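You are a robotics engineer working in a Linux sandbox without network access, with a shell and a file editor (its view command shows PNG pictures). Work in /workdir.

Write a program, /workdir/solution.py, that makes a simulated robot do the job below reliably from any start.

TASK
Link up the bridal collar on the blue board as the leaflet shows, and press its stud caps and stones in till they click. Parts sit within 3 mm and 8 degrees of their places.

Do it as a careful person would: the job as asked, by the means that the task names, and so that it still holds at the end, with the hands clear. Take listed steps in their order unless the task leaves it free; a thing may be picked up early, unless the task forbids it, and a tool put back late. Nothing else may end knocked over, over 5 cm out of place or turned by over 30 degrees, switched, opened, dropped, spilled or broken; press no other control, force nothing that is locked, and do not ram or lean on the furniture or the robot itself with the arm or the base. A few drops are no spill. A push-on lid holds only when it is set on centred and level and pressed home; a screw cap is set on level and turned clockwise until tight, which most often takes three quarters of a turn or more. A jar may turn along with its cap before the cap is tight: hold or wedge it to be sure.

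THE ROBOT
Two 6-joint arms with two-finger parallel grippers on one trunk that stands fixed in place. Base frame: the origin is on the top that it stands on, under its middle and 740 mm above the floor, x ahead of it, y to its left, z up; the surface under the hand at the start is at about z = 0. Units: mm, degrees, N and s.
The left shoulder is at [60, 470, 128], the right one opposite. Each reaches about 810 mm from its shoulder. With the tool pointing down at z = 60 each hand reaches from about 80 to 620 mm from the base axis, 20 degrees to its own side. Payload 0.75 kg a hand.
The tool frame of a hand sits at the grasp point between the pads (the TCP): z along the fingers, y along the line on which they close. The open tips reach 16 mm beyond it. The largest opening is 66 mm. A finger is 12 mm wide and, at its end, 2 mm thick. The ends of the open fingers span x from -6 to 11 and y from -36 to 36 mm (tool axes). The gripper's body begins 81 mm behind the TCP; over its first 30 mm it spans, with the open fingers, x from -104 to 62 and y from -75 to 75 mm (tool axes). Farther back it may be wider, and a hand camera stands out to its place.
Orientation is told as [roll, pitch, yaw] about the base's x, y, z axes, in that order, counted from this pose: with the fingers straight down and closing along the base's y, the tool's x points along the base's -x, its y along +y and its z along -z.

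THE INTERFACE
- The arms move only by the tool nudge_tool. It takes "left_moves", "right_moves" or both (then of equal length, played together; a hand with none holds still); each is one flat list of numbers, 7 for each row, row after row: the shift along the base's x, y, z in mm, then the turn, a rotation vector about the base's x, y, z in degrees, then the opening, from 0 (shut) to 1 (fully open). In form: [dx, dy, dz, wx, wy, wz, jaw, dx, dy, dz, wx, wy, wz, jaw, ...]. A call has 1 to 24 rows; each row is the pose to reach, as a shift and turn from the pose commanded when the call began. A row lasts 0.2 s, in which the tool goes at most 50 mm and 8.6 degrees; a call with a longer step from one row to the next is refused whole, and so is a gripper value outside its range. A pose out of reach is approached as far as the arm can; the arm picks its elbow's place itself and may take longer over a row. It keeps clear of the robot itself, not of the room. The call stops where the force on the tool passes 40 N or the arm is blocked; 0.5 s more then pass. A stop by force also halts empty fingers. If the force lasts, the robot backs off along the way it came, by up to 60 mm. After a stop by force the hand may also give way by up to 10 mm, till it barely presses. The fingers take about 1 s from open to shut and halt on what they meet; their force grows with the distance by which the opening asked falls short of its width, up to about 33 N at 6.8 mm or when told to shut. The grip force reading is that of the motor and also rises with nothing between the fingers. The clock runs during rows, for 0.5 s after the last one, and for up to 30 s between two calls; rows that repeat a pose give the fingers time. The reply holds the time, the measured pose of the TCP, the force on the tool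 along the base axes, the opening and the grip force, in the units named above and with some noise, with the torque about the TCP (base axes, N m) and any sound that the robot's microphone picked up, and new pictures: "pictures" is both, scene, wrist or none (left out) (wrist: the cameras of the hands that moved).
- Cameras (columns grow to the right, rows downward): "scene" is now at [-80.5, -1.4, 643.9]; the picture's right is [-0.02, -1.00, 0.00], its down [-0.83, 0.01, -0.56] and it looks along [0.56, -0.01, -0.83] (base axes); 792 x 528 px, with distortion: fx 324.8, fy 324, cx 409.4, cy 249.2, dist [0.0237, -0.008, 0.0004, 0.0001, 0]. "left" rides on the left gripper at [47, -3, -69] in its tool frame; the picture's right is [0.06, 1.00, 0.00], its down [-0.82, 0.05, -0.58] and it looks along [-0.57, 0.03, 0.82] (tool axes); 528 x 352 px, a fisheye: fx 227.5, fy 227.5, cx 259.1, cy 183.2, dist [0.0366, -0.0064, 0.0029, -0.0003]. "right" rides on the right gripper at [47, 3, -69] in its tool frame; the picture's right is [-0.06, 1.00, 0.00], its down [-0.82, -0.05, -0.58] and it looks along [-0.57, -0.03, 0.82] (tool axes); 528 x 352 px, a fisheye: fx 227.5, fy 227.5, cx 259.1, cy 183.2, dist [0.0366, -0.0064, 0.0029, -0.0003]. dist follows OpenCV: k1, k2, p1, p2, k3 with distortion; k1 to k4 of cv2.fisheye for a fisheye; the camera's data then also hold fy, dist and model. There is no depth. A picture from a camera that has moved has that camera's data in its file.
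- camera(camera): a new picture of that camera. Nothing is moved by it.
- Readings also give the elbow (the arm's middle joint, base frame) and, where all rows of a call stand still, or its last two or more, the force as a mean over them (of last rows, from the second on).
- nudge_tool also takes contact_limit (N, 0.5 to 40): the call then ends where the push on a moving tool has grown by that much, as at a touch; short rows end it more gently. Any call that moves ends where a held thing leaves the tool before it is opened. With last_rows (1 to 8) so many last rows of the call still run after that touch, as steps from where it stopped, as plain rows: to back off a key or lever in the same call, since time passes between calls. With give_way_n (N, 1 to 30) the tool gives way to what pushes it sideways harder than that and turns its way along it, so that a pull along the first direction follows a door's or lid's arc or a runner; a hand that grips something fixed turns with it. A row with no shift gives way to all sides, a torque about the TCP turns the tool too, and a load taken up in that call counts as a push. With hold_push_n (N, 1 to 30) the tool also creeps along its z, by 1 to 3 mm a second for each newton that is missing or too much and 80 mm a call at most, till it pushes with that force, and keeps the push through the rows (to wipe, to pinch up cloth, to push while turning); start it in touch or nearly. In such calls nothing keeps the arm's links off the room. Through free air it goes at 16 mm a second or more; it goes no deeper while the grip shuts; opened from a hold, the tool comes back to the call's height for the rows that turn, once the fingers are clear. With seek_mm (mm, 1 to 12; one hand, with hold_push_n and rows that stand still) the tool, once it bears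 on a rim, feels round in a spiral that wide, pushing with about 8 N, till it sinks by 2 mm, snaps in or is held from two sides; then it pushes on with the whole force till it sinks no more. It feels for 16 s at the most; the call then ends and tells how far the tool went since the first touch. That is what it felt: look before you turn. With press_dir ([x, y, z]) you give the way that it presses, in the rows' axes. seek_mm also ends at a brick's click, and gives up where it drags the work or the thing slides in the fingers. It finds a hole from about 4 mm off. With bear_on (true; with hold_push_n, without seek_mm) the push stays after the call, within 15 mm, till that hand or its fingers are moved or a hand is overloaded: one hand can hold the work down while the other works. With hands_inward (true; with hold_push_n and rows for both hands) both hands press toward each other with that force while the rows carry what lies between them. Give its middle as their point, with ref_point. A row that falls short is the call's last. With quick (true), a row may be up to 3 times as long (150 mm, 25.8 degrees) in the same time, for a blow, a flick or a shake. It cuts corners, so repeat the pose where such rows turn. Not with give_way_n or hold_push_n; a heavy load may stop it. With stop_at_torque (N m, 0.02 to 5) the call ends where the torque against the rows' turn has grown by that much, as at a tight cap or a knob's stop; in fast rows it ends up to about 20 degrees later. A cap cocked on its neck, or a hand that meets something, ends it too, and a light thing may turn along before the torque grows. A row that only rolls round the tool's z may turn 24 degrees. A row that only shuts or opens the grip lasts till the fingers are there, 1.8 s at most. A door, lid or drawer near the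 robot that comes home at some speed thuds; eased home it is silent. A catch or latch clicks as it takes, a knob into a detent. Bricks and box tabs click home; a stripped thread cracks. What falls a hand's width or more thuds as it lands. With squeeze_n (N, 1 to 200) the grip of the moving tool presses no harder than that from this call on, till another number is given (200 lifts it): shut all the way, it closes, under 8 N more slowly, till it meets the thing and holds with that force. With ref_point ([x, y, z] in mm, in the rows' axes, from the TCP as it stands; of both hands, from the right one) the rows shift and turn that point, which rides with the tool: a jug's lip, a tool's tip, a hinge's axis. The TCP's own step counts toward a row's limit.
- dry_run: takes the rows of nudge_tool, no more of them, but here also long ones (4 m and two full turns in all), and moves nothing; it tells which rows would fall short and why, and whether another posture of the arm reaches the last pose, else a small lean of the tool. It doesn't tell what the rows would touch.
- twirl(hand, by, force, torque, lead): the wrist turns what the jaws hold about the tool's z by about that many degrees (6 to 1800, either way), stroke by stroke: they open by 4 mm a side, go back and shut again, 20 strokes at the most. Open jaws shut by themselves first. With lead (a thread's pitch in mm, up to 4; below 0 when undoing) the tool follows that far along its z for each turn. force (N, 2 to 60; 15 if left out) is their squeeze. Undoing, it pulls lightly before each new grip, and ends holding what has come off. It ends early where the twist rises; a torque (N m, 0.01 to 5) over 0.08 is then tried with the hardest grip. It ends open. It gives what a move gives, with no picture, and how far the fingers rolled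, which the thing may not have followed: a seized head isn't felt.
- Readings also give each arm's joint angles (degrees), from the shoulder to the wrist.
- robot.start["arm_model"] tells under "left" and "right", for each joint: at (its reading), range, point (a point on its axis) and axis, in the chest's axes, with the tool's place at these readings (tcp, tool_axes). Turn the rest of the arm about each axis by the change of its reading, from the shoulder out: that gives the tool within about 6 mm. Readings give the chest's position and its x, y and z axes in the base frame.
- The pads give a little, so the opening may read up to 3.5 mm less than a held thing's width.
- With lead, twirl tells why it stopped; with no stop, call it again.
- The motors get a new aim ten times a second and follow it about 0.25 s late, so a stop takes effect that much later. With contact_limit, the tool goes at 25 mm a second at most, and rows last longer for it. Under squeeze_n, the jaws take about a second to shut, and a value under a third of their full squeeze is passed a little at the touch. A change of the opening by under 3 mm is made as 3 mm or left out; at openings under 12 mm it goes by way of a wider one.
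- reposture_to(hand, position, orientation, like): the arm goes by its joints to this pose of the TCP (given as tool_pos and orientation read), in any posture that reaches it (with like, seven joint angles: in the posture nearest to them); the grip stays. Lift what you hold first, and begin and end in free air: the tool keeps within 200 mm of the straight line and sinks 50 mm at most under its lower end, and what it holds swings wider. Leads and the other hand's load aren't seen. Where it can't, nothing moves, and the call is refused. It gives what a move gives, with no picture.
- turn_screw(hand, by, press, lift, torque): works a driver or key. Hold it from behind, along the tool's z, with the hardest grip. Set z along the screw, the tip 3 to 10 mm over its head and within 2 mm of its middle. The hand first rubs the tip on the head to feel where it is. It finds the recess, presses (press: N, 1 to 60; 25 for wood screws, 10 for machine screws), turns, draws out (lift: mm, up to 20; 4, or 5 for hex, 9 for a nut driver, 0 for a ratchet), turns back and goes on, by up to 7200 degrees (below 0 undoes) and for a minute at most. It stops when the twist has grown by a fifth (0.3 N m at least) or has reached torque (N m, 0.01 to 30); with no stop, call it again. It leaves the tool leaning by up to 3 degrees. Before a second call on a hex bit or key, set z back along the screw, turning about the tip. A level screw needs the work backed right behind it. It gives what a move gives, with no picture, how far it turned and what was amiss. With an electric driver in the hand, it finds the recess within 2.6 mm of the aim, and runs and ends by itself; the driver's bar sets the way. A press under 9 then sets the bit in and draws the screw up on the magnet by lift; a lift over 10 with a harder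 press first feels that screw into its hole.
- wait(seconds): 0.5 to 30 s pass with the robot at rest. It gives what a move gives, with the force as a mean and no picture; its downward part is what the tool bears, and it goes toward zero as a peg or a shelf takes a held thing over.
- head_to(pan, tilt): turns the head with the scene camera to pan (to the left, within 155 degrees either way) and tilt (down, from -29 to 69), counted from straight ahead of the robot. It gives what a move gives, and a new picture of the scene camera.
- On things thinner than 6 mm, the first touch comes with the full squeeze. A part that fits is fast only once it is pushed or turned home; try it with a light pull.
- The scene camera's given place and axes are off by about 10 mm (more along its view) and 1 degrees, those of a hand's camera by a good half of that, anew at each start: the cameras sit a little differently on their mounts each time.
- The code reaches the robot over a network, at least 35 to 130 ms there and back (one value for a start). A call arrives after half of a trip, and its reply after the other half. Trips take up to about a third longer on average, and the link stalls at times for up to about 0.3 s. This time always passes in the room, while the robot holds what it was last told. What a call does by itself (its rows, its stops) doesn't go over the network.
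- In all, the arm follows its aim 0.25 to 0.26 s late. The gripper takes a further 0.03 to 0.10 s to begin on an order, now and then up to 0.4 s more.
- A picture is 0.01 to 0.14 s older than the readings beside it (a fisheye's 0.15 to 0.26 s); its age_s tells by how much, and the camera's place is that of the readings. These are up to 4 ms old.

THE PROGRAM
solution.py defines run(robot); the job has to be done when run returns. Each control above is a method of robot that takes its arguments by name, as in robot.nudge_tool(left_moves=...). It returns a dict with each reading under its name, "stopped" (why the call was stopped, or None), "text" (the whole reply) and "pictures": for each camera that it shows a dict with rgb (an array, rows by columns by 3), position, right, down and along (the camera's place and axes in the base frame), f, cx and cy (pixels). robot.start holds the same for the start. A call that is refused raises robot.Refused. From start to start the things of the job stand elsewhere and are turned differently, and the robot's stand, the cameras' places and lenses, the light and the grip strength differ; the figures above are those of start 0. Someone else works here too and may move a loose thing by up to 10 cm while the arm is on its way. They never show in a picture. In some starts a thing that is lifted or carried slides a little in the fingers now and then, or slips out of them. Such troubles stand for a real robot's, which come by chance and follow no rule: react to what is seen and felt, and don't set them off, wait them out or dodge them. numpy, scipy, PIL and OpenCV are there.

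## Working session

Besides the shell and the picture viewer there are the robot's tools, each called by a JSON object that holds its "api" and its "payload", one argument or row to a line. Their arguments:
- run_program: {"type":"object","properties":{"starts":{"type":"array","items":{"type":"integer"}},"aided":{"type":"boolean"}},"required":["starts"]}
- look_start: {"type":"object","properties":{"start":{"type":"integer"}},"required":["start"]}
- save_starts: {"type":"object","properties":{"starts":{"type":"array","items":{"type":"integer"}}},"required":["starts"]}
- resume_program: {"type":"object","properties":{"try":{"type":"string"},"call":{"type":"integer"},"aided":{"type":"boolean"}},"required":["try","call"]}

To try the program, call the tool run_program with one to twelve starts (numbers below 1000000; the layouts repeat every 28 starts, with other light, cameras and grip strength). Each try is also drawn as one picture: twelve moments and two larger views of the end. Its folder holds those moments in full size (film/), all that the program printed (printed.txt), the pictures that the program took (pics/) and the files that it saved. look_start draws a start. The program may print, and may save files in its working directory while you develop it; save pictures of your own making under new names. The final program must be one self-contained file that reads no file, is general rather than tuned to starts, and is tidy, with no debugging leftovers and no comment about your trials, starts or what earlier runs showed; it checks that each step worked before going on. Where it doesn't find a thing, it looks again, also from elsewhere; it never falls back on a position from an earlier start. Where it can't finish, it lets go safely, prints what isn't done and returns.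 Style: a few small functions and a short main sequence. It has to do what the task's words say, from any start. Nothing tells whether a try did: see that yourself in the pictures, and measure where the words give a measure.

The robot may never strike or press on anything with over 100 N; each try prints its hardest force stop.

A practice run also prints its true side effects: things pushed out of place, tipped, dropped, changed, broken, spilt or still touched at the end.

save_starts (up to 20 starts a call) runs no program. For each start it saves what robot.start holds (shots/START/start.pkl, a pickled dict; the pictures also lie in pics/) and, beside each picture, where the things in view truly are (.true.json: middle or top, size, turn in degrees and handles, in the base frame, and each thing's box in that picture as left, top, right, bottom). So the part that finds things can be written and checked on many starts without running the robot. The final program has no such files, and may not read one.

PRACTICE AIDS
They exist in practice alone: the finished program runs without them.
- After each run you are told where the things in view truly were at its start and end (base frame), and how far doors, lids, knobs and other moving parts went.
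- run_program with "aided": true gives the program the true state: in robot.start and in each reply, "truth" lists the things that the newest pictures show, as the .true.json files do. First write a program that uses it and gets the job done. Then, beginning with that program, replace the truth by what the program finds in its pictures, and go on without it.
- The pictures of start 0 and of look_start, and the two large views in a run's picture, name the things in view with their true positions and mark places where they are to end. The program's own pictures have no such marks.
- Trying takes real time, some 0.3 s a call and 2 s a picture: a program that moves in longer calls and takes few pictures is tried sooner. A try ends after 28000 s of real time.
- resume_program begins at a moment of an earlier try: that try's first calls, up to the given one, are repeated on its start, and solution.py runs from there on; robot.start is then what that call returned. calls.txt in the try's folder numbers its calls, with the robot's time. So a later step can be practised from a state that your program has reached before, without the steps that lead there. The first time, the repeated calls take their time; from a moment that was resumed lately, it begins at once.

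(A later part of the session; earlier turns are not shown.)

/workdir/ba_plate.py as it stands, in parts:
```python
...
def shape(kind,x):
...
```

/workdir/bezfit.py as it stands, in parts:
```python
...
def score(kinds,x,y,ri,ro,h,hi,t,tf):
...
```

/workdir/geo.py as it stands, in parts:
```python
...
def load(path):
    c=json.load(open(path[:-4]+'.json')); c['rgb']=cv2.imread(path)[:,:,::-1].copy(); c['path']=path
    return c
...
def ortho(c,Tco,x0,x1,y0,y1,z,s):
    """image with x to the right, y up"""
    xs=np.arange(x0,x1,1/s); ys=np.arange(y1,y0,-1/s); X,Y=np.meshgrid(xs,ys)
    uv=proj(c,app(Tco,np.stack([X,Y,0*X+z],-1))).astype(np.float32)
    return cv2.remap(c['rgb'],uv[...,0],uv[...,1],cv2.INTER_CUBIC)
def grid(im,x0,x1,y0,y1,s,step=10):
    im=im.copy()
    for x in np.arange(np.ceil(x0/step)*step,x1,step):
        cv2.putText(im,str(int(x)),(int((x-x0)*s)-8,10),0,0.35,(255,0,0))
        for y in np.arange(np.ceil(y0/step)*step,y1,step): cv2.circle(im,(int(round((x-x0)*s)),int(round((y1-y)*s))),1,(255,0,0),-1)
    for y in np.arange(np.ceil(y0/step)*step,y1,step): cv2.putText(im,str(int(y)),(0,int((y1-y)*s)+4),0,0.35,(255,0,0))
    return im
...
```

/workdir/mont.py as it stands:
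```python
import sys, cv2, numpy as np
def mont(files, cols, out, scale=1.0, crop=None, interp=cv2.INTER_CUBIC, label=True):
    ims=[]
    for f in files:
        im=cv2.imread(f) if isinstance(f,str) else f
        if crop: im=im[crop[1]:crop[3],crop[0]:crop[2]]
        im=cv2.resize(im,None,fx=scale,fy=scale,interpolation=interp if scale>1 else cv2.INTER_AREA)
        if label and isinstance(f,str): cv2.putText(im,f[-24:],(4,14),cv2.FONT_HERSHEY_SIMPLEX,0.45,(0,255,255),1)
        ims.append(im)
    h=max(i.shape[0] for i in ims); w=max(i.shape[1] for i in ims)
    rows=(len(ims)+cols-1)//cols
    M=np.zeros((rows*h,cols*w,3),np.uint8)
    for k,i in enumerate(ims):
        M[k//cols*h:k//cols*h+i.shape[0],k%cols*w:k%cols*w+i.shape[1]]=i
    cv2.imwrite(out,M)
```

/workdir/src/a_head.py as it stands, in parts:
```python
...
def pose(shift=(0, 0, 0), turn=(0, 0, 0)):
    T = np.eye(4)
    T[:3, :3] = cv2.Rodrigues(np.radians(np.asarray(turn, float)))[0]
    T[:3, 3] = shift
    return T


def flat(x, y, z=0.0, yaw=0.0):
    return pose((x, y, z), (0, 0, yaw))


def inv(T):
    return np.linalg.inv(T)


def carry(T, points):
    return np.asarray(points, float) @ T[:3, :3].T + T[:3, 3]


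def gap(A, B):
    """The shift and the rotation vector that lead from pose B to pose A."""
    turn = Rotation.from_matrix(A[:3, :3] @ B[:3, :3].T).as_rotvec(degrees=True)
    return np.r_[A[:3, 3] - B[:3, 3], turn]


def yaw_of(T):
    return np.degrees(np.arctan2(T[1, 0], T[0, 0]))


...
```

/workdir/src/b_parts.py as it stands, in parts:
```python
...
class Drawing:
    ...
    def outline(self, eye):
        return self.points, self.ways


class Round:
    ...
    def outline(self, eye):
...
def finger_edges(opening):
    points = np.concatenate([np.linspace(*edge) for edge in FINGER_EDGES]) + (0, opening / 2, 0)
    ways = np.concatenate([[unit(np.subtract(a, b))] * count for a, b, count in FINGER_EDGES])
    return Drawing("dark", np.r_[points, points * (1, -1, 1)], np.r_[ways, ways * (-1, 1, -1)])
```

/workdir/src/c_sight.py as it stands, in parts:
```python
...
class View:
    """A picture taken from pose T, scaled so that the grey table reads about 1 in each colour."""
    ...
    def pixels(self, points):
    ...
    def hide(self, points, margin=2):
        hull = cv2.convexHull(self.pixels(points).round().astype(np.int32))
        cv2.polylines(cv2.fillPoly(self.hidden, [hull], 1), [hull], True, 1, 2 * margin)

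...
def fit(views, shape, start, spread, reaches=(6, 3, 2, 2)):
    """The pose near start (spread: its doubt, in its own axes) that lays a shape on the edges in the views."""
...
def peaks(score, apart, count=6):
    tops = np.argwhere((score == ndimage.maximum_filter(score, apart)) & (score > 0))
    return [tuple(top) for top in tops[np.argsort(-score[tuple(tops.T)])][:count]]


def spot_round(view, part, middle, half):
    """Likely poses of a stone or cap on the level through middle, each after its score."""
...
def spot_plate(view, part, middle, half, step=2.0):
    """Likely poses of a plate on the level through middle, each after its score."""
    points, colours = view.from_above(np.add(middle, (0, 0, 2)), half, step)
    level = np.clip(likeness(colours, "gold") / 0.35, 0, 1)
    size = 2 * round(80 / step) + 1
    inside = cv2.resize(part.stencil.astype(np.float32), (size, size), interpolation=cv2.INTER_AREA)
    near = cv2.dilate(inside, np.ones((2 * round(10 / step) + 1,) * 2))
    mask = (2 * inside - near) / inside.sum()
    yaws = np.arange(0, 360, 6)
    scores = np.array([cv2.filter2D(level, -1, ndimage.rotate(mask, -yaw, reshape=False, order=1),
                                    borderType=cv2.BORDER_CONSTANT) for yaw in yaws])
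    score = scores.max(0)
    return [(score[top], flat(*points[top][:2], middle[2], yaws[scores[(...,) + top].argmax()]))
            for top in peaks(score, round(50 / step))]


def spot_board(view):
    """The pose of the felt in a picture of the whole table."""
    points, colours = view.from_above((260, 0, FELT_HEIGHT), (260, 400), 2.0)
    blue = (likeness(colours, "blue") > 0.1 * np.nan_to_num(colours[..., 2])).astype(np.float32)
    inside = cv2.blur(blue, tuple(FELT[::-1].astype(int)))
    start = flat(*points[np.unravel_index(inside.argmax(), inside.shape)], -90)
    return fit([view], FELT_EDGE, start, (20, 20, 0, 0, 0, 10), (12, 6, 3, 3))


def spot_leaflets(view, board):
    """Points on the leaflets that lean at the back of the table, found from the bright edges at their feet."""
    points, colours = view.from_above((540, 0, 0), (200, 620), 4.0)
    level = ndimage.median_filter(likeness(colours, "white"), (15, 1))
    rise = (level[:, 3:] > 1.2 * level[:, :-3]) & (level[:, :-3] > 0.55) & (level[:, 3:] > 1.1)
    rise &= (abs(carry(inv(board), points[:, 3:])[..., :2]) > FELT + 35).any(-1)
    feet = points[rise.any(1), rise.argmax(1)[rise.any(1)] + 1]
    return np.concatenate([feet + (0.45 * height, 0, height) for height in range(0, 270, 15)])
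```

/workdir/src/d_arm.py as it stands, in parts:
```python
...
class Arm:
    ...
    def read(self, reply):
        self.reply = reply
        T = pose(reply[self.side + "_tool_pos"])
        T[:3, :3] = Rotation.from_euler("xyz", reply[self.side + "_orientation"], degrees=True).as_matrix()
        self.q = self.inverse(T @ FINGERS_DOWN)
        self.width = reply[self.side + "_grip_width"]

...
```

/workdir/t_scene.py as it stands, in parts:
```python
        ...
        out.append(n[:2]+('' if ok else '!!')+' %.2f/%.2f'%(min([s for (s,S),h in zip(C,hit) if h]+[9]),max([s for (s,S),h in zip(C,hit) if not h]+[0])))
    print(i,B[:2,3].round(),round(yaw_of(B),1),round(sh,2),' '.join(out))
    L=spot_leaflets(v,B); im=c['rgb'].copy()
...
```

View /workdir/v/a.png

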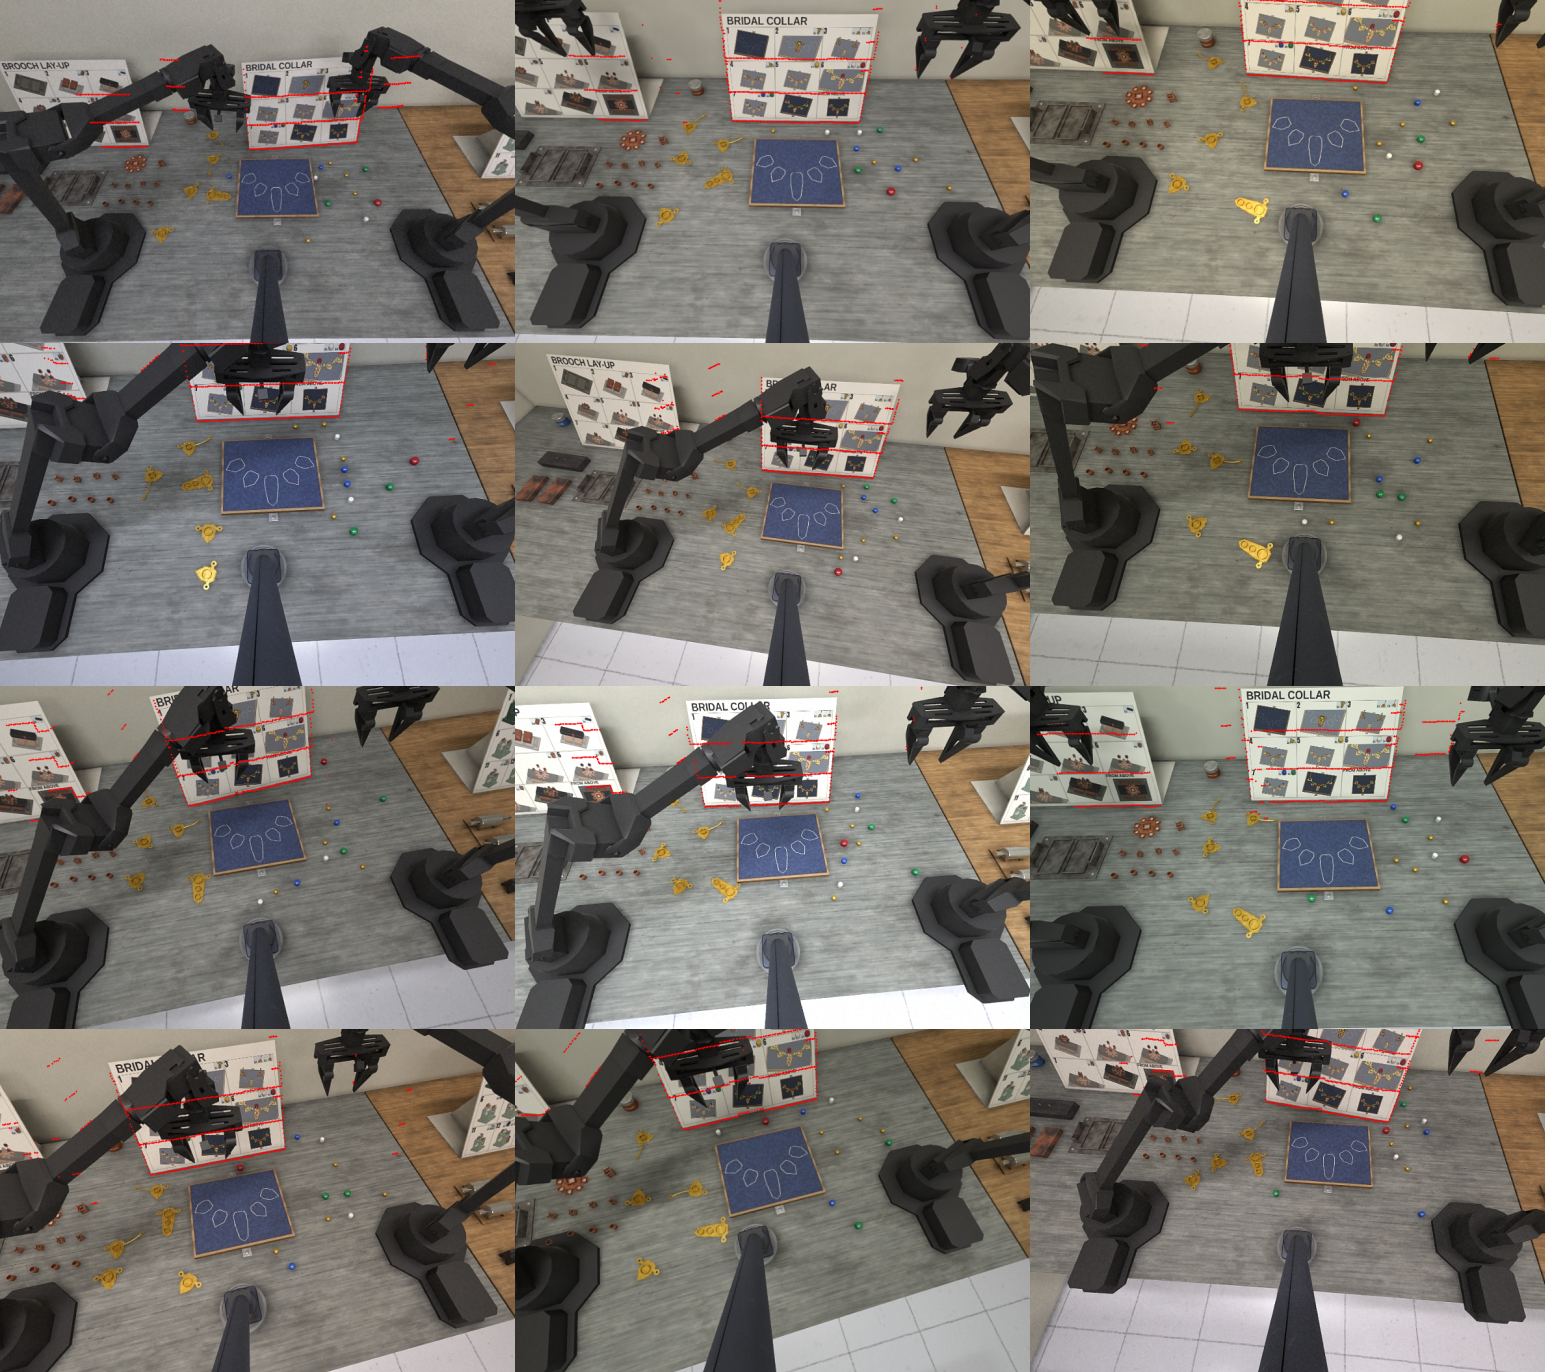

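```bash
cd /workdir && python - <<'E'
import re
s=open('src/c_sight.py').read()
s=s.replace('''    score = scores.max(0)
    return [(score[top], flat(*points[top][:2], middle[2], yaws[scores[(...,) + top].argmax()]))
            for top in peaks(score, round(50 / step))]
''','''    score, found = scores.max(0), []
    for top in peaks(score - 0.25, round(50 / step), 8):
        start = flat(*points[top][:2], middle[2], yaws[scores[(...,) + top].argmax()])
        T, share = fit([view], part, start, (3, 3, 5, 1, 1, 5), (4, 2, 2))
        found.append((share, flat(*T[:2, 3], middle[2], yaw_of(T))))
    return sorted(found, key=lambda hit: -hit[0])
''')
s=s.replace('''    feet = points[rise.any(1), rise.argmax(1)[rise.any(1)] + 1]
''','''    first = ndimage.grey_closing(np.where(rise.any(1), rise.argmax(1), rise.shape[1]), 15)
    feet = points[np.arange(len(points)), first + 1][first < rise.shape[1]]
''')
s=s.replace("(20, 20, 0, 0, 0, 10), (12, 6, 3, 3))","(20, 20, 12, 1.2, 1.2, 10), (12, 6, 3, 2, 2))")
open('src/c_sight.py','w').write(s)
s=open('t_scene.py').read()
s=s.replace("    out=[]\n","    out=[]; Bl=flat(*B[:2,3],FELT_HEIGHT,yaw_of(B)); v.T=Bl@inv(B)@v.T; e=gap(B,Bl); B=Bl; L=spot_leaflets(v,B); F=L[L[:,2]==0]; errs=[]\n")
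s=s.replace("        hit=","        C=[(s,S) for s,S in C if not ((abs(F[:,1]-S[1,3])<5)&(F[:,0]<S[0,3])).any()]\n        errs+=[min(np.linalg.norm(gap(S,t)[:2]) for s,S in C) for t in true]\n        hit=").replace("<35","<48").replace("round(sh,2),","round(sh,2),e[2:5].round(1),int(np.median(errs)),int(max(errs)),")
open('t_scene.py','w').write(s)
E
python t_scene.py 0 28
```

```text
0 [257. -40.] -90.3 1.0 [-12.4  -0.4  -0.7] 12 15 lo 0.98/0.57 le 0.80/0.58 ri 0.79/0.57 li 0.85/0.74 st 0.58/0.00 re 0.75/0.04 wh 0.92/0.56 gr 0.29/0.13 bl 0.64/0.25
1 [252. -32.] -89.4 1.0 [-5.9 -0.3 -0.5] 3 7 lo 0.96/0.56 le 0.78/0.56 ri 0.80/0.58 li 0.87/0.78 st 0.53/0.00 re 0.75/0.07 wh 0.89/0.58 gr 0.29/0.17 bl 0.66/0.30
2 [257. -24.] -88.9 1.0 [-5.9 -0.4 -1.2] 11 15 lo 0.96/0.57 le 0.80/0.59 ri 0.78/0.57 li 0.87/0.72 st 0.55/0.00 re 0.71/0.09 wh 0.82/0.63 gr 0.30/0.16 bl 0.64/0.31
3 [245. -31.] -89.9 1.0 [11.1 -0.   0. ] 5 6 lo 0.99/0.56 le 0.90/0.59 ri 0.93/0.59 li 0.99/0.77 st 0.53/0.00 re 0.74/0.04 wh 0.84/0.30 gr 0.29/0.00 bl 0.62/0.06
4 [257. -24.] -90.2 1.0 [-2.4  0.7 -0.8] 7 13 lo 0.99/0.57 le 0.84/0.57 ri 0.79/0.57 li 0.86/0.77 st 0.36/0.00 re 0.71/0.02 wh 0.79/0.41 gr 0.26/0.00 bl 0.63/0.00
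5 [259.   8.] -90.5 1.0 [12.7 -0.9 -1.2] 13 18 lo 1.00/0.57 le 0.79/0.57 ri 0.80/0.58 li 0.86/0.85 st 0.58/0.00 re 0.63/0.03 wh 0.38/0.35 gr 0.29/0.00 bl 0.72/0.08
6 [311. -46.] -89.7 1.0 [-4.4 -1.2 -0.8] 20 22 lo 0.99/0.57 le 0.67/0.57 ri 0.82/0.57 li 0.87/0.75 st 0.53/0.00 re 0.60/0.04 wh 0.85/0.20 gr 0.27/0.00 bl 0.68/0.00
7 [302. -34.] -89.8 1.0 [-7.7  0.2 -0.3] 4 25 lo 0.99/0.58 le!! 9.00/0.58 ri 0.84/0.59 li 0.89/0.72 st 0.49/0.22 re 0.69/0.03 wh!! 0.54/0.66 gr 0.25/0.03 bl 0.53/0.08
8 [290. -91.] -90.4 1.0 [-36.5  -0.4   0.8] 16 18 lo 1.00/0.58 le 0.84/0.58 ri 0.81/0.59 li 0.88/0.82 st 0.61/0.00 re 0.71/0.09 wh 0.86/0.61 gr 0.31/0.17 bl 0.61/0.31
9 [255. -17.] -90.0 1.0 [ 5.  -0.4 -1. ] 14 17 lo 0.99/0.56 le 0.86/0.57 ri 0.82/0.58 li 0.99/0.76 st 0.55/0.00 re 0.56/0.04 wh 0.84/0.65 gr 0.31/0.00 bl 0.63/0.00
10 [203. -62.] -89.8 1.0 [ 7.6  0.7 -0.5] 17 21 lo 1.00/0.56 le 0.82/0.56 ri 0.86/0.57 li 0.92/0.77 st 0.46/0.00 re 0.61/0.06 wh 0.80/0.77 gr 0.26/0.03 bl 0.66/0.00
11 [324. -67.] -89.8 1.0 [-10.7   0.9  -1.4] 27 29 lo 0.97/0.58 le 0.78/0.57 ri 0.85/0.59 li 0.87/0.76 st 0.46/0.00 re 0.67/0.03 wh 0.94/0.25 gr 0.21/0.00 bl 0.57/0.00
12 [295. -79.] -89.7 1.0 [-5.6  0.  -0.2] 5 8 lo 0.98/0.58 le 0.82/0.57 ri 0.78/0.56 li 0.85/0.75 st 0.53/0.00 re 0.73/0.11 wh 0.82/0.74 gr 0.30/0.20 bl 0.59/0.39
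13 [261. -25.] -90.1 1.0 [-17.9   0.2  -0.2] 11 15 lo 1.00/0.58 le 0.83/0.57 ri 0.78/0.59 li 0.84/0.74 st 0.49/0.00 re 0.73/0.08 wh 0.79/0.56 gr 0.28/0.16 bl 0.63/0.31
14 [262.  14.] -90.6 1.0 [-4.7  0.3 -0.5] 12 19 lo 0.97/0.56 le 0.79/0.58 ri 0.80/0.55 li 0.87/0.79 st 0.54/0.00 re 0.72/0.16 wh 0.83/0.54 gr 0.28/0.14 bl 0.67/0.27
15 [255. -31.] -89.7 1.0 [-5.5 -0.2 -0.3] 5 7 lo 0.97/0.56 le 0.79/0.58 ri 0.83/0.57 li 0.89/0.76 st 0.44/0.28 re 0.67/0.10 wh!! 0.65/1.12 gr 0.26/0.09 bl 0.56/0.00
16 [297. -85.] -90.4 1.0 [13.4 -0.3 -0.7] 7 9 lo 0.98/0.56 le 0.80/0.59 ri 0.90/0.57 li 0.92/0.76 st 0.48/0.00 re 0.65/0.07 wh 0.68/0.60 gr 0.29/0.17 bl 0.59/0.33
17 [299. -28.] -90.3 1.0 [-31.9   0.3   0.2] 3 5 lo 0.97/0.58 le 0.80/0.59 ri 0.78/0.59 li 0.89/0.76 st 0.43/0.00 re 0.70/0.07 wh 0.76/0.56 gr 0.25/0.16 bl 0.58/0.30
18 [ 308. -101.] -90.9 1.0 [10.8 -0.6 -0.8] 21 28 lo 1.00/0.57 le 0.78/0.57 ri 0.81/0.57 li 0.97/0.82 st 0.62/0.00 re 0.61/0.02 wh!! 0.83/0.89 gr 0.29/0.02 bl 0.62/0.06
19 [257. -38.] -90.8 1.0 [-12.6   0.2  -0.4] 12 15 lo 0.99/0.57 le 0.80/0.57 ri 0.78/0.58 li 0.90/0.78 st 0.42/0.00 re 0.73/0.09 wh 0.74/0.60 gr 0.29/0.18 bl 0.59/0.31
20 [248.   9.] -90.9 1.0 [-1.5 -0.2 -0.5] 11 16 lo 1.00/0.58 le 0.89/0.57 ri 0.88/0.59 li 0.99/0.77 st 0.64/0.00 re 0.77/0.07 wh 0.90/0.62 gr 0.30/0.18 bl 0.61/0.33
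21 [282. -72.] -89.9 1.0 [5.3 0.8 0.6] 20 23 lo 0.98/0.56 le 0.78/0.57 ri 0.81/0.57 li 0.90/0.76 st 0.36/0.00 re 0.66/0.04 wh 0.61/0.20 gr 0.24/0.00 bl 0.60/0.00
22 [292. -75.] -90.4 1.0 [27.1  0.2 -0.6] 10 12 lo 1.00/0.58 le 0.84/0.56 ri 0.78/0.58 li 0.87/0.74 st 0.49/0.00 re 0.67/0.09 wh 0.81/0.58 gr 0.25/0.16 bl 0.66/0.30
23 [261. -38.] -90.2 1.0 [-2.2  0.  -0.7] 13 16 lo 0.99/0.58 le 0.79/0.59 ri 0.93/0.59 li 0.87/0.76 st 0.49/0.00 re 0.63/0.07 wh 0.66/0.56 gr 0.21/0.16 bl 0.58/0.30
24 [ 270. -127.] -89.2 1.0 [-13.9   0.4  -0.9] 21 357 lo 1.00/0.57 le 0.87/0.60 ri 0.78/0.57 li 0.88/0.76 st 0.44/0.00 re 0.60/0.09 wh!! 0.88/0.66 gr 0.29/0.17 bl 0.61/0.32
25 [256.   6.] -90.8 1.0 [-11.9  -0.5  -0.4] 15 19 lo 0.97/0.57 le!! 0.44/0.59 ri 0.78/0.59 li 0.90/0.72 st 0.57/0.00 re 0.73/0.00 wh 0.96/0.42 gr 0.29/0.00 bl 0.63/0.00
26 [ 287. -174.] -89.9 1.0 [-6.3  0.8  0. ] 14 16 lo 1.00/0.57 le 0.86/0.59 ri 0.93/0.59 li 0.95/0.85 st 0.53/0.00 re 0.73/0.07 wh 1.00/0.77 gr 0.30/0.24 bl 0.59/0.42
27 [ 301. -193.] -90.1 1.0 [ 6.  -0.4 -0.7] 14 322 lo 1.00/0.57 le 0.90/0.59 ri 0.93/0.60 li 0.98/0.82 st!! 0.66/0.14 re 0.94/0.07 wh 0.92/0.74 gr 0.29/0.21 bl!! 0.60/0.34
```

```bash
cd /workdir && cat > dev.py <<'E'
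import geo, json, time, sys, glob, pickle
for f in 'a_head b_parts c_sight'.split(): exec(open(f'src/{f}.py').read())
from mont import mont
np.set_printoptions(precision=2,suppress=True,linewidth=200)
def show(v,items,centre=None,half=60,scale=4,gain=110):
    im=np.clip(v.rgb*gain,0,255).astype(np.uint8); im[v.hidden>0]//=np.array([1,2,2],np.uint8)
    im=cv2.resize(im,None,fx=scale,fy=scale,interpolation=cv2.INTER_CUBIC)
    for shape,T in items:
        P,_=shape.outline(carry(inv(T),v.T[:3,3]))
        for u in v.pixels(carry(T,P)): cv2.circle(im,tuple(((u+.5)*scale-.5).round().astype(int)),1,(255,0,255),-1)
    if centre is not None:
        im=cv2.getRectSubPix(im,(2*half*scale,)*2,tuple(float(round(a)) for a in (v.pixels(centre)+.5)*scale))
    return im[:,:,::-1].copy()
E
cat > t_wrist.py <<'E'
exec(open('dev.py').read())
W=pickle.load(open('cams005.pkl','rb')); pp='runs/005_start1/pics/'
MOUNT={'left':pose((46.95,-2.8,-68.9),(-28.08,-26.429,83.641)),'right':pose((47.05,2.79,-68.85),(-26.864,-28.514,90.219))}
M={};G={};ims=[]
for side in MOUNT:
    c=geo.load(pp+f'000_{side}.png'); G[side]=np.median(c['rgb'][20:140,150:370].reshape(-1,3),0); v=View(c,MOUNT[side],G[side]); F=finger_edges(66)
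    T,sh=fit([v],F,np.eye(4),(4,4,6,.8,.8,.8),(30,20,10,5,3,2,2)); M[side]=inv(T)@MOUNT[side]; print(side,G[side],gap(M[side],MOUNT[side]),sh)
    for s in (1,-1): v.hide(carry(T,(FINGER_HULL+(0,33,0))*(1,s,1)))
    ims.append(show(v,[(F,T)],scale=1))
def view(n):
    fn=glob.glob(pp+'%03d_*.png'%n)[0]; side=fn.split('_')[-1][:-4]; v=View(geo.load(fn),W[fn],G[side])
    for s in (1,-1): v.hide(carry(v.T@inv(M[side]),(FINGER_HULL+(0,33,0))*(1,s,1)))
    return v
mont(ims,2,'v/b.png'); ims=[]
for p,ns,cen in ((PENDANT,(7,11,15,18,22,26),(220,197)),(LINK,(45,49,53,56),(295,315)),(RIGHT_END,(82,86,90,93),(344,181)),(LEFT_END,(119,123,126,130),(428,313))):
    for n in ns:
        v=view(n); t0=time.time(); C=spot_plate(v,p,(*cen,0),110); T,sh=fit([v],p,C[0][1],(3,3,2,.5,.5,3),(4,2,2)); print(p.name,n,[round(float(s),2) for s,_ in C],gap(T,np.eye(4)),round(sh,2),[round(float(spot_plate(v,q,(*cen,0),60)[0][0]),2) for q in (PENDANT,LINK,LEFT_END,RIGHT_END)])
        if n in (7,45,82,126): ims.append(show(v,[(p,T)],T[:3,3],96,2))
for p,ns,cen in ((CAP,(245,248),(285,-262)),(RED,(253,257),(190,-292)),(WHITE,(262,265),(392,-233)),(GREEN,(271,274),(256,-211)),(BLUE,(279,282),(331,-216))):
    V=[view(n) for n in ns]
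    for v in V:
        C=spot_round(v,p,(*cen,0),60); T,sh=fit([v],p,C[0][1],(3,3,10,0,0,0)); print(p.name,[round(float(s),2) for s,_ in C],C[0][1][:2,3],T[:3,3],sh)
    T,sh=fit(V,p,C[0][1],(3,3,10,0,0,0)); print('   both',T[:3,3],sh); ims.append(show(v,[(p,T)],T[:3,3]+(0,0,8),38,5))
for n in (153,163,180,199,222):
    v=view(n); B0=flat(251.5,-30.4,17.5,-90); T,sh=fit([v],FELT_EDGE,B0@pose((8,-10,10),(2,-3,2)),(20,20,20,4,4,4),(40,25,12,6,3)); T2,sh2=fit([v],MARKS,T,(3,3,3,1,1,1),(4,3,2,2)); print(n,gap(T,B0),sh,gap(T2,B0),sh2)
    if n in (153,180,222): ims.append(show(v,[(MARKS,T2),(FELT_EDGE,T2)],T[:3,3],190,1))
mont(ims,4,'v/a.png')
E
python t_wrist.py
```

```text
left [125. 121. 111.] [ 9.46 -3.11 -1.85 -0.48 -0.3  -0.13] 0.9272727272727272
right [132. 133. 125.] [ 0.58  1.33 -1.39 -0.03  0.42  0.01] 0.9545454545454546
pendant plate 7 [0.99, 0.08] [ 236.63  169.33    0.48    0.08   -0.02 -147.49] 0.99 [0.99, 0.58, 0.39, 0.39]
pendant plate 11 [0.89, 0.12] [ 236.98  169.49    0.98    0.23   -0.31 -147.7 ] 0.88 [0.89, 0.41, 0.33, 0.33]
pendant plate 15 [0.92, 0.1] [ 236.78  169.06    0.39    0.23   -0.36 -147.83] 0.91 [0.92, 0.34, 0.37, 0.05]
pendant plate 18 [0.96, 0.08] [ 236.13  169.26    0.67   -0.06   -0.09 -147.51] 0.96 [0.96, 0.54, 0.56, 0.54]
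pendant plate 22 [0.99, 0.1] [ 235.96  169.76   -0.41    0.12   -0.3  -147.58] 0.99 [0.99, 0.62, 0.4, 0.42]
pendant plate 26 [0.89, 0.13] [ 236.27  168.71    1.02    0.28   -0.33 -147.36] 0.89 [0.89, 0.37, 0.35, 0.36]
link plate 45 [0.99, 0.13] [282.15 316.92   0.39   0.31   0.25  77.46] 0.98 [0.49, 0.99, 0.55, 0.55]
link plate 49 [0.96, 0.13, 0.07] [282.52 317.45   0.    -0.08  -0.16  77.46] 0.96 [0.35, 0.96, 0.42, 0.45]
link plate 53 [0.97, 0.14, 0.11, 0.09] [282.3  316.61   0.26  -0.04   0.09  77.37] 0.97 [0.34, 0.97, 0.45, 0.6]
link plate 56 [1.0, 0.07, 0.07, 0.06] [281.9  316.81   0.48   0.32   0.3   77.29] 1.0 [0.52, 1.0, 0.55, 0.72]
right end plate 82 [0.87] [350.7  197.82   0.51  -0.17   0.1  -85.44] 0.85 [0.52, 0.65, 0.42, 0.87]
right end plate 86 [0.87] [351.57 197.96   0.83   0.01   0.02 -85.57] 0.88 [0.5, 0.56, 0.41, 0.87]
right end plate 90 [0.86] [351.1  197.42  -0.16   0.13   0.   -85.42] 0.84 [0.47, 0.58, 0.5, 0.86]
right end plate 93 [0.86] [350.63 197.61   0.48  -0.1    0.17 -85.52] 0.86 [0.54, 0.67, 0.59, 0.86]
left end plate 119 [0.79] [408.95 309.82   0.72   0.09  -0.29 162.62] 0.8 [0.33, 0.67, 0.79, 0.7]
left end plate 123 [0.85] [409.51 310.38   0.96   0.16  -0.02 162.51] 0.85 [0.38, 0.66, 0.85, 0.67]
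left end plate 126 [0.88, 0.01] [409.48 309.34   0.82  -0.05   0.12 162.58] 0.88 [0.51, 0.56, 0.88, 0.44]
left end plate 130 [0.75, 0.02] [409.18 309.58   0.56   0.    -0.2  162.69] 0.74 [0.37, 0.24, 0.75, 0.45]
stud cap [0.67, 0.01, 0.0, 0.0, 0.0] [ 285.  -260.5] [ 285.11 -261.17    6.11] 1.0
stud cap [0.6, 0.02, 0.01, 0.01, 0.0, 0.0] [ 286.5 -262. ] [ 284.68 -261.99    3.69] 0.95
   both [ 285.61 -261.74    2.65] 0.7
red stone [0.84, 0.0, 0.0, 0.0, 0.0] [ 191.5 -292. ] [ 191.48 -291.51   -0.8 ] 0.8333333333333334
red stone [0.59, 0.01, 0.01, 0.0, 0.0, 0.0] [ 190.  -290.5] [ 193.23 -291.98    0.38] 0.9833333333333333
   both [ 191.14 -291.58    1.98] 0.55
white stone [0.72, 0.08, 0.01, 0.0] [ 392. -233.] [ 393.25 -233.02    1.04] 0.9666666666666667
white stone [0.73, 0.12, 0.09, 0.07, 0.06, 0.05] [ 396.5 -233. ] [ 394.26 -232.89    1.51] 1.0
   both [ 393.12 -232.87    2.66] 0.9833333333333333
green stone [0.35, 0.0, 0.0, 0.0, 0.0] [ 259.  -209.5] [ 257.88 -210.95   -1.5 ] 0.8666666666666667
green stone [0.24, 0.0, 0.0, 0.0, 0.0, 0.0] [ 256. -208.] [ 259.46 -211.05   -0.28] 0.95
   both [ 257.65 -210.84    1.05] 0.6166666666666667
blue stone [0.75, 0.02, 0.0, 0.0, 0.0, 0.0] [ 332.5 -214.5] [ 332.47 -215.6    -1.27] 0.9
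blue stone [0.51, 0.05, 0.01, 0.0, 0.0, 0.0] [ 332.5 -216. ] [ 334.61 -216.54   -0.51] 1.0
   both [ 332.34 -216.01    1.76] 0.5166666666666667
153 [ 1.06  0.48 -1.2  -0.17 -0.42 -0.02] 1.0 [-0.08 -0.16  0.48 -0.04 -0.12  0.13] 0.984251968503937
163 [ 1.23 -0.05  0.01 -0.03 -0.08  0.23] 0.9901960784313726 [ 0.53 -0.63  0.25 -0.12 -0.04  0.14] 0.9684684684684685
180 [-0.03  1.31  1.01  0.06  0.01  0.05] 1.0 [-0.12 -0.21  0.55 -0.02  0.17  0.06] 0.9923076923076923
199 [-0.38 -0.12 -0.29 -0.39 -0.    0.02] 1.0 [-0.45  0.   -0.2   0.02  0.03  0.12] 1.0
222 [ 0.66  0.39 -0.39 -0.21  0.   -0.01] 1.0 [ 0.19 -0.16  0.04 -0.02  0.    0.14] 0.9890710382513661
```

View /workdir/v/a.png

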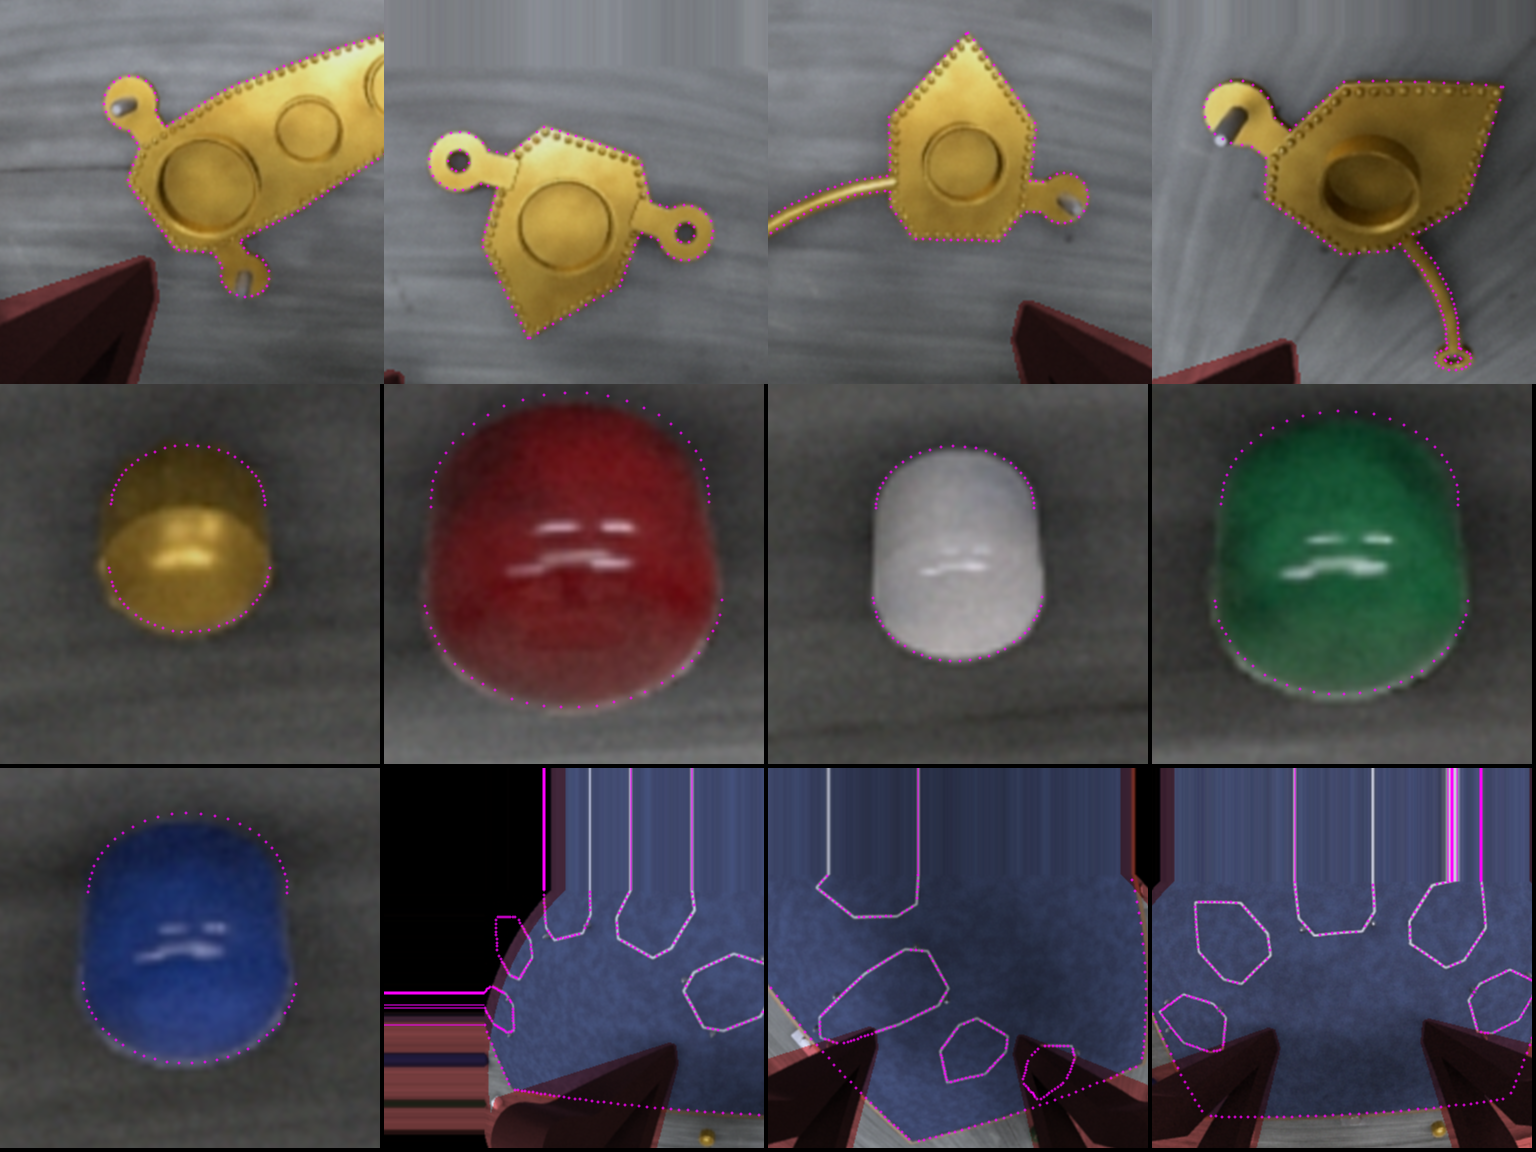

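View /workdir/v/b.png

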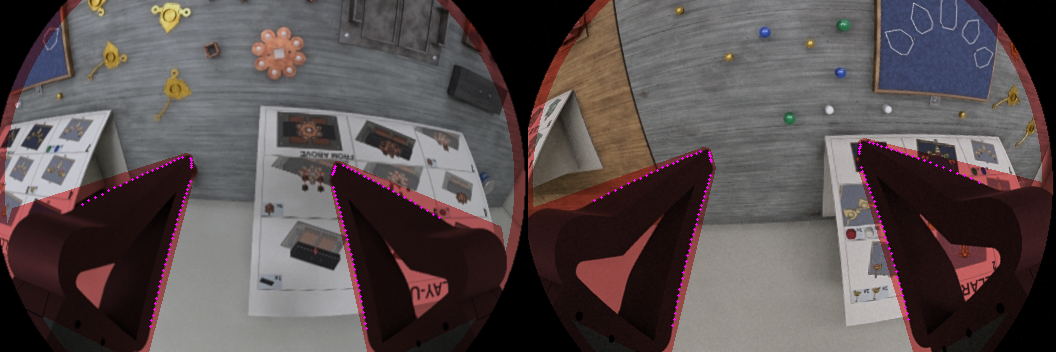

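```bash
cd /workdir && cat > t_w2.py <<'E'
exec(open('t_wrist.py').read().split("mont(ims,2")[0])
ims=[]
for p,n,cen in ((RIGHT_END,82,(344,181)),(RIGHT_END,97,(344,181))):
    v=view(n); T=spot_plate(v,p,(*cen,0),110)[0][1]; T,sh=fit([v],p,T,(3,3,2,.5,.5,3),(4,2,2))
    im=geo.ortho(v.lens,inv(v.T)@T,10,70,-10,28,1.5,12); im=geo.grid(im,10,70,-10,28,12,5)
    for x,y in p.rim: cv2.circle(im,(int((x-10)*12),int((28-y)*12)),1,(0,0,255),-1)
    ims.append(im[:,:,::-1])
v=view(199); T,_=fit([v],MARKS,flat(251.5,-30.4,17.5,-90),(3,3,3,1,1,1),(4,3,2,2))
for n in (222,180):
    v=view(n); T,_=fit([v],MARKS,flat(251.5,-30.4,17.5,-90),(3,3,3,1,1,1),(4,3,2,2)); ims.append(geo.grid(geo.ortho(v.lens,inv(v.T)@T,-20,124,-60,60,0,5),-20,124,-60,60,5,20)[:,:,::-1])
mont(ims,2,'v/a.png')
L=pickle.load(open('runs/005_start1/log.pkl','rb')); print([ (l[1],list(l[-1].keys())[:6]) for l in L[:4]])
E
python t_w2.py
```

```text
left [125. 121. 111.] [ 9.46 -3.11 -1.85 -0.48 -0.3  -0.13] 0.9272727272727272
right [132. 133. 125.] [ 0.58  1.33 -1.39 -0.03  0.42  0.01] 0.9545454545454546
[(array([ -96.7, -220.5, -145. ]), ['stopped', 'text', 't', 'left_tool_pos', 'left_orientation', 'left_contact_force']), (array([-79.4, -53.7, -46.3]), ['stopped', 'text', 't', 'left_tool_pos', 'left_orientation', 'left_contact_force']), (array([ 35. ,   0.3, -47.9]), ['stopped', 'text', 't', 'left_tool_pos', 'left_orientation', 'left_contact_force']), (array([  2.2,   1.3, -26.3]), ['stopped', 'text', 't', 'left_tool_pos', 'left_orientation', 'left_contact_force'])]
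```

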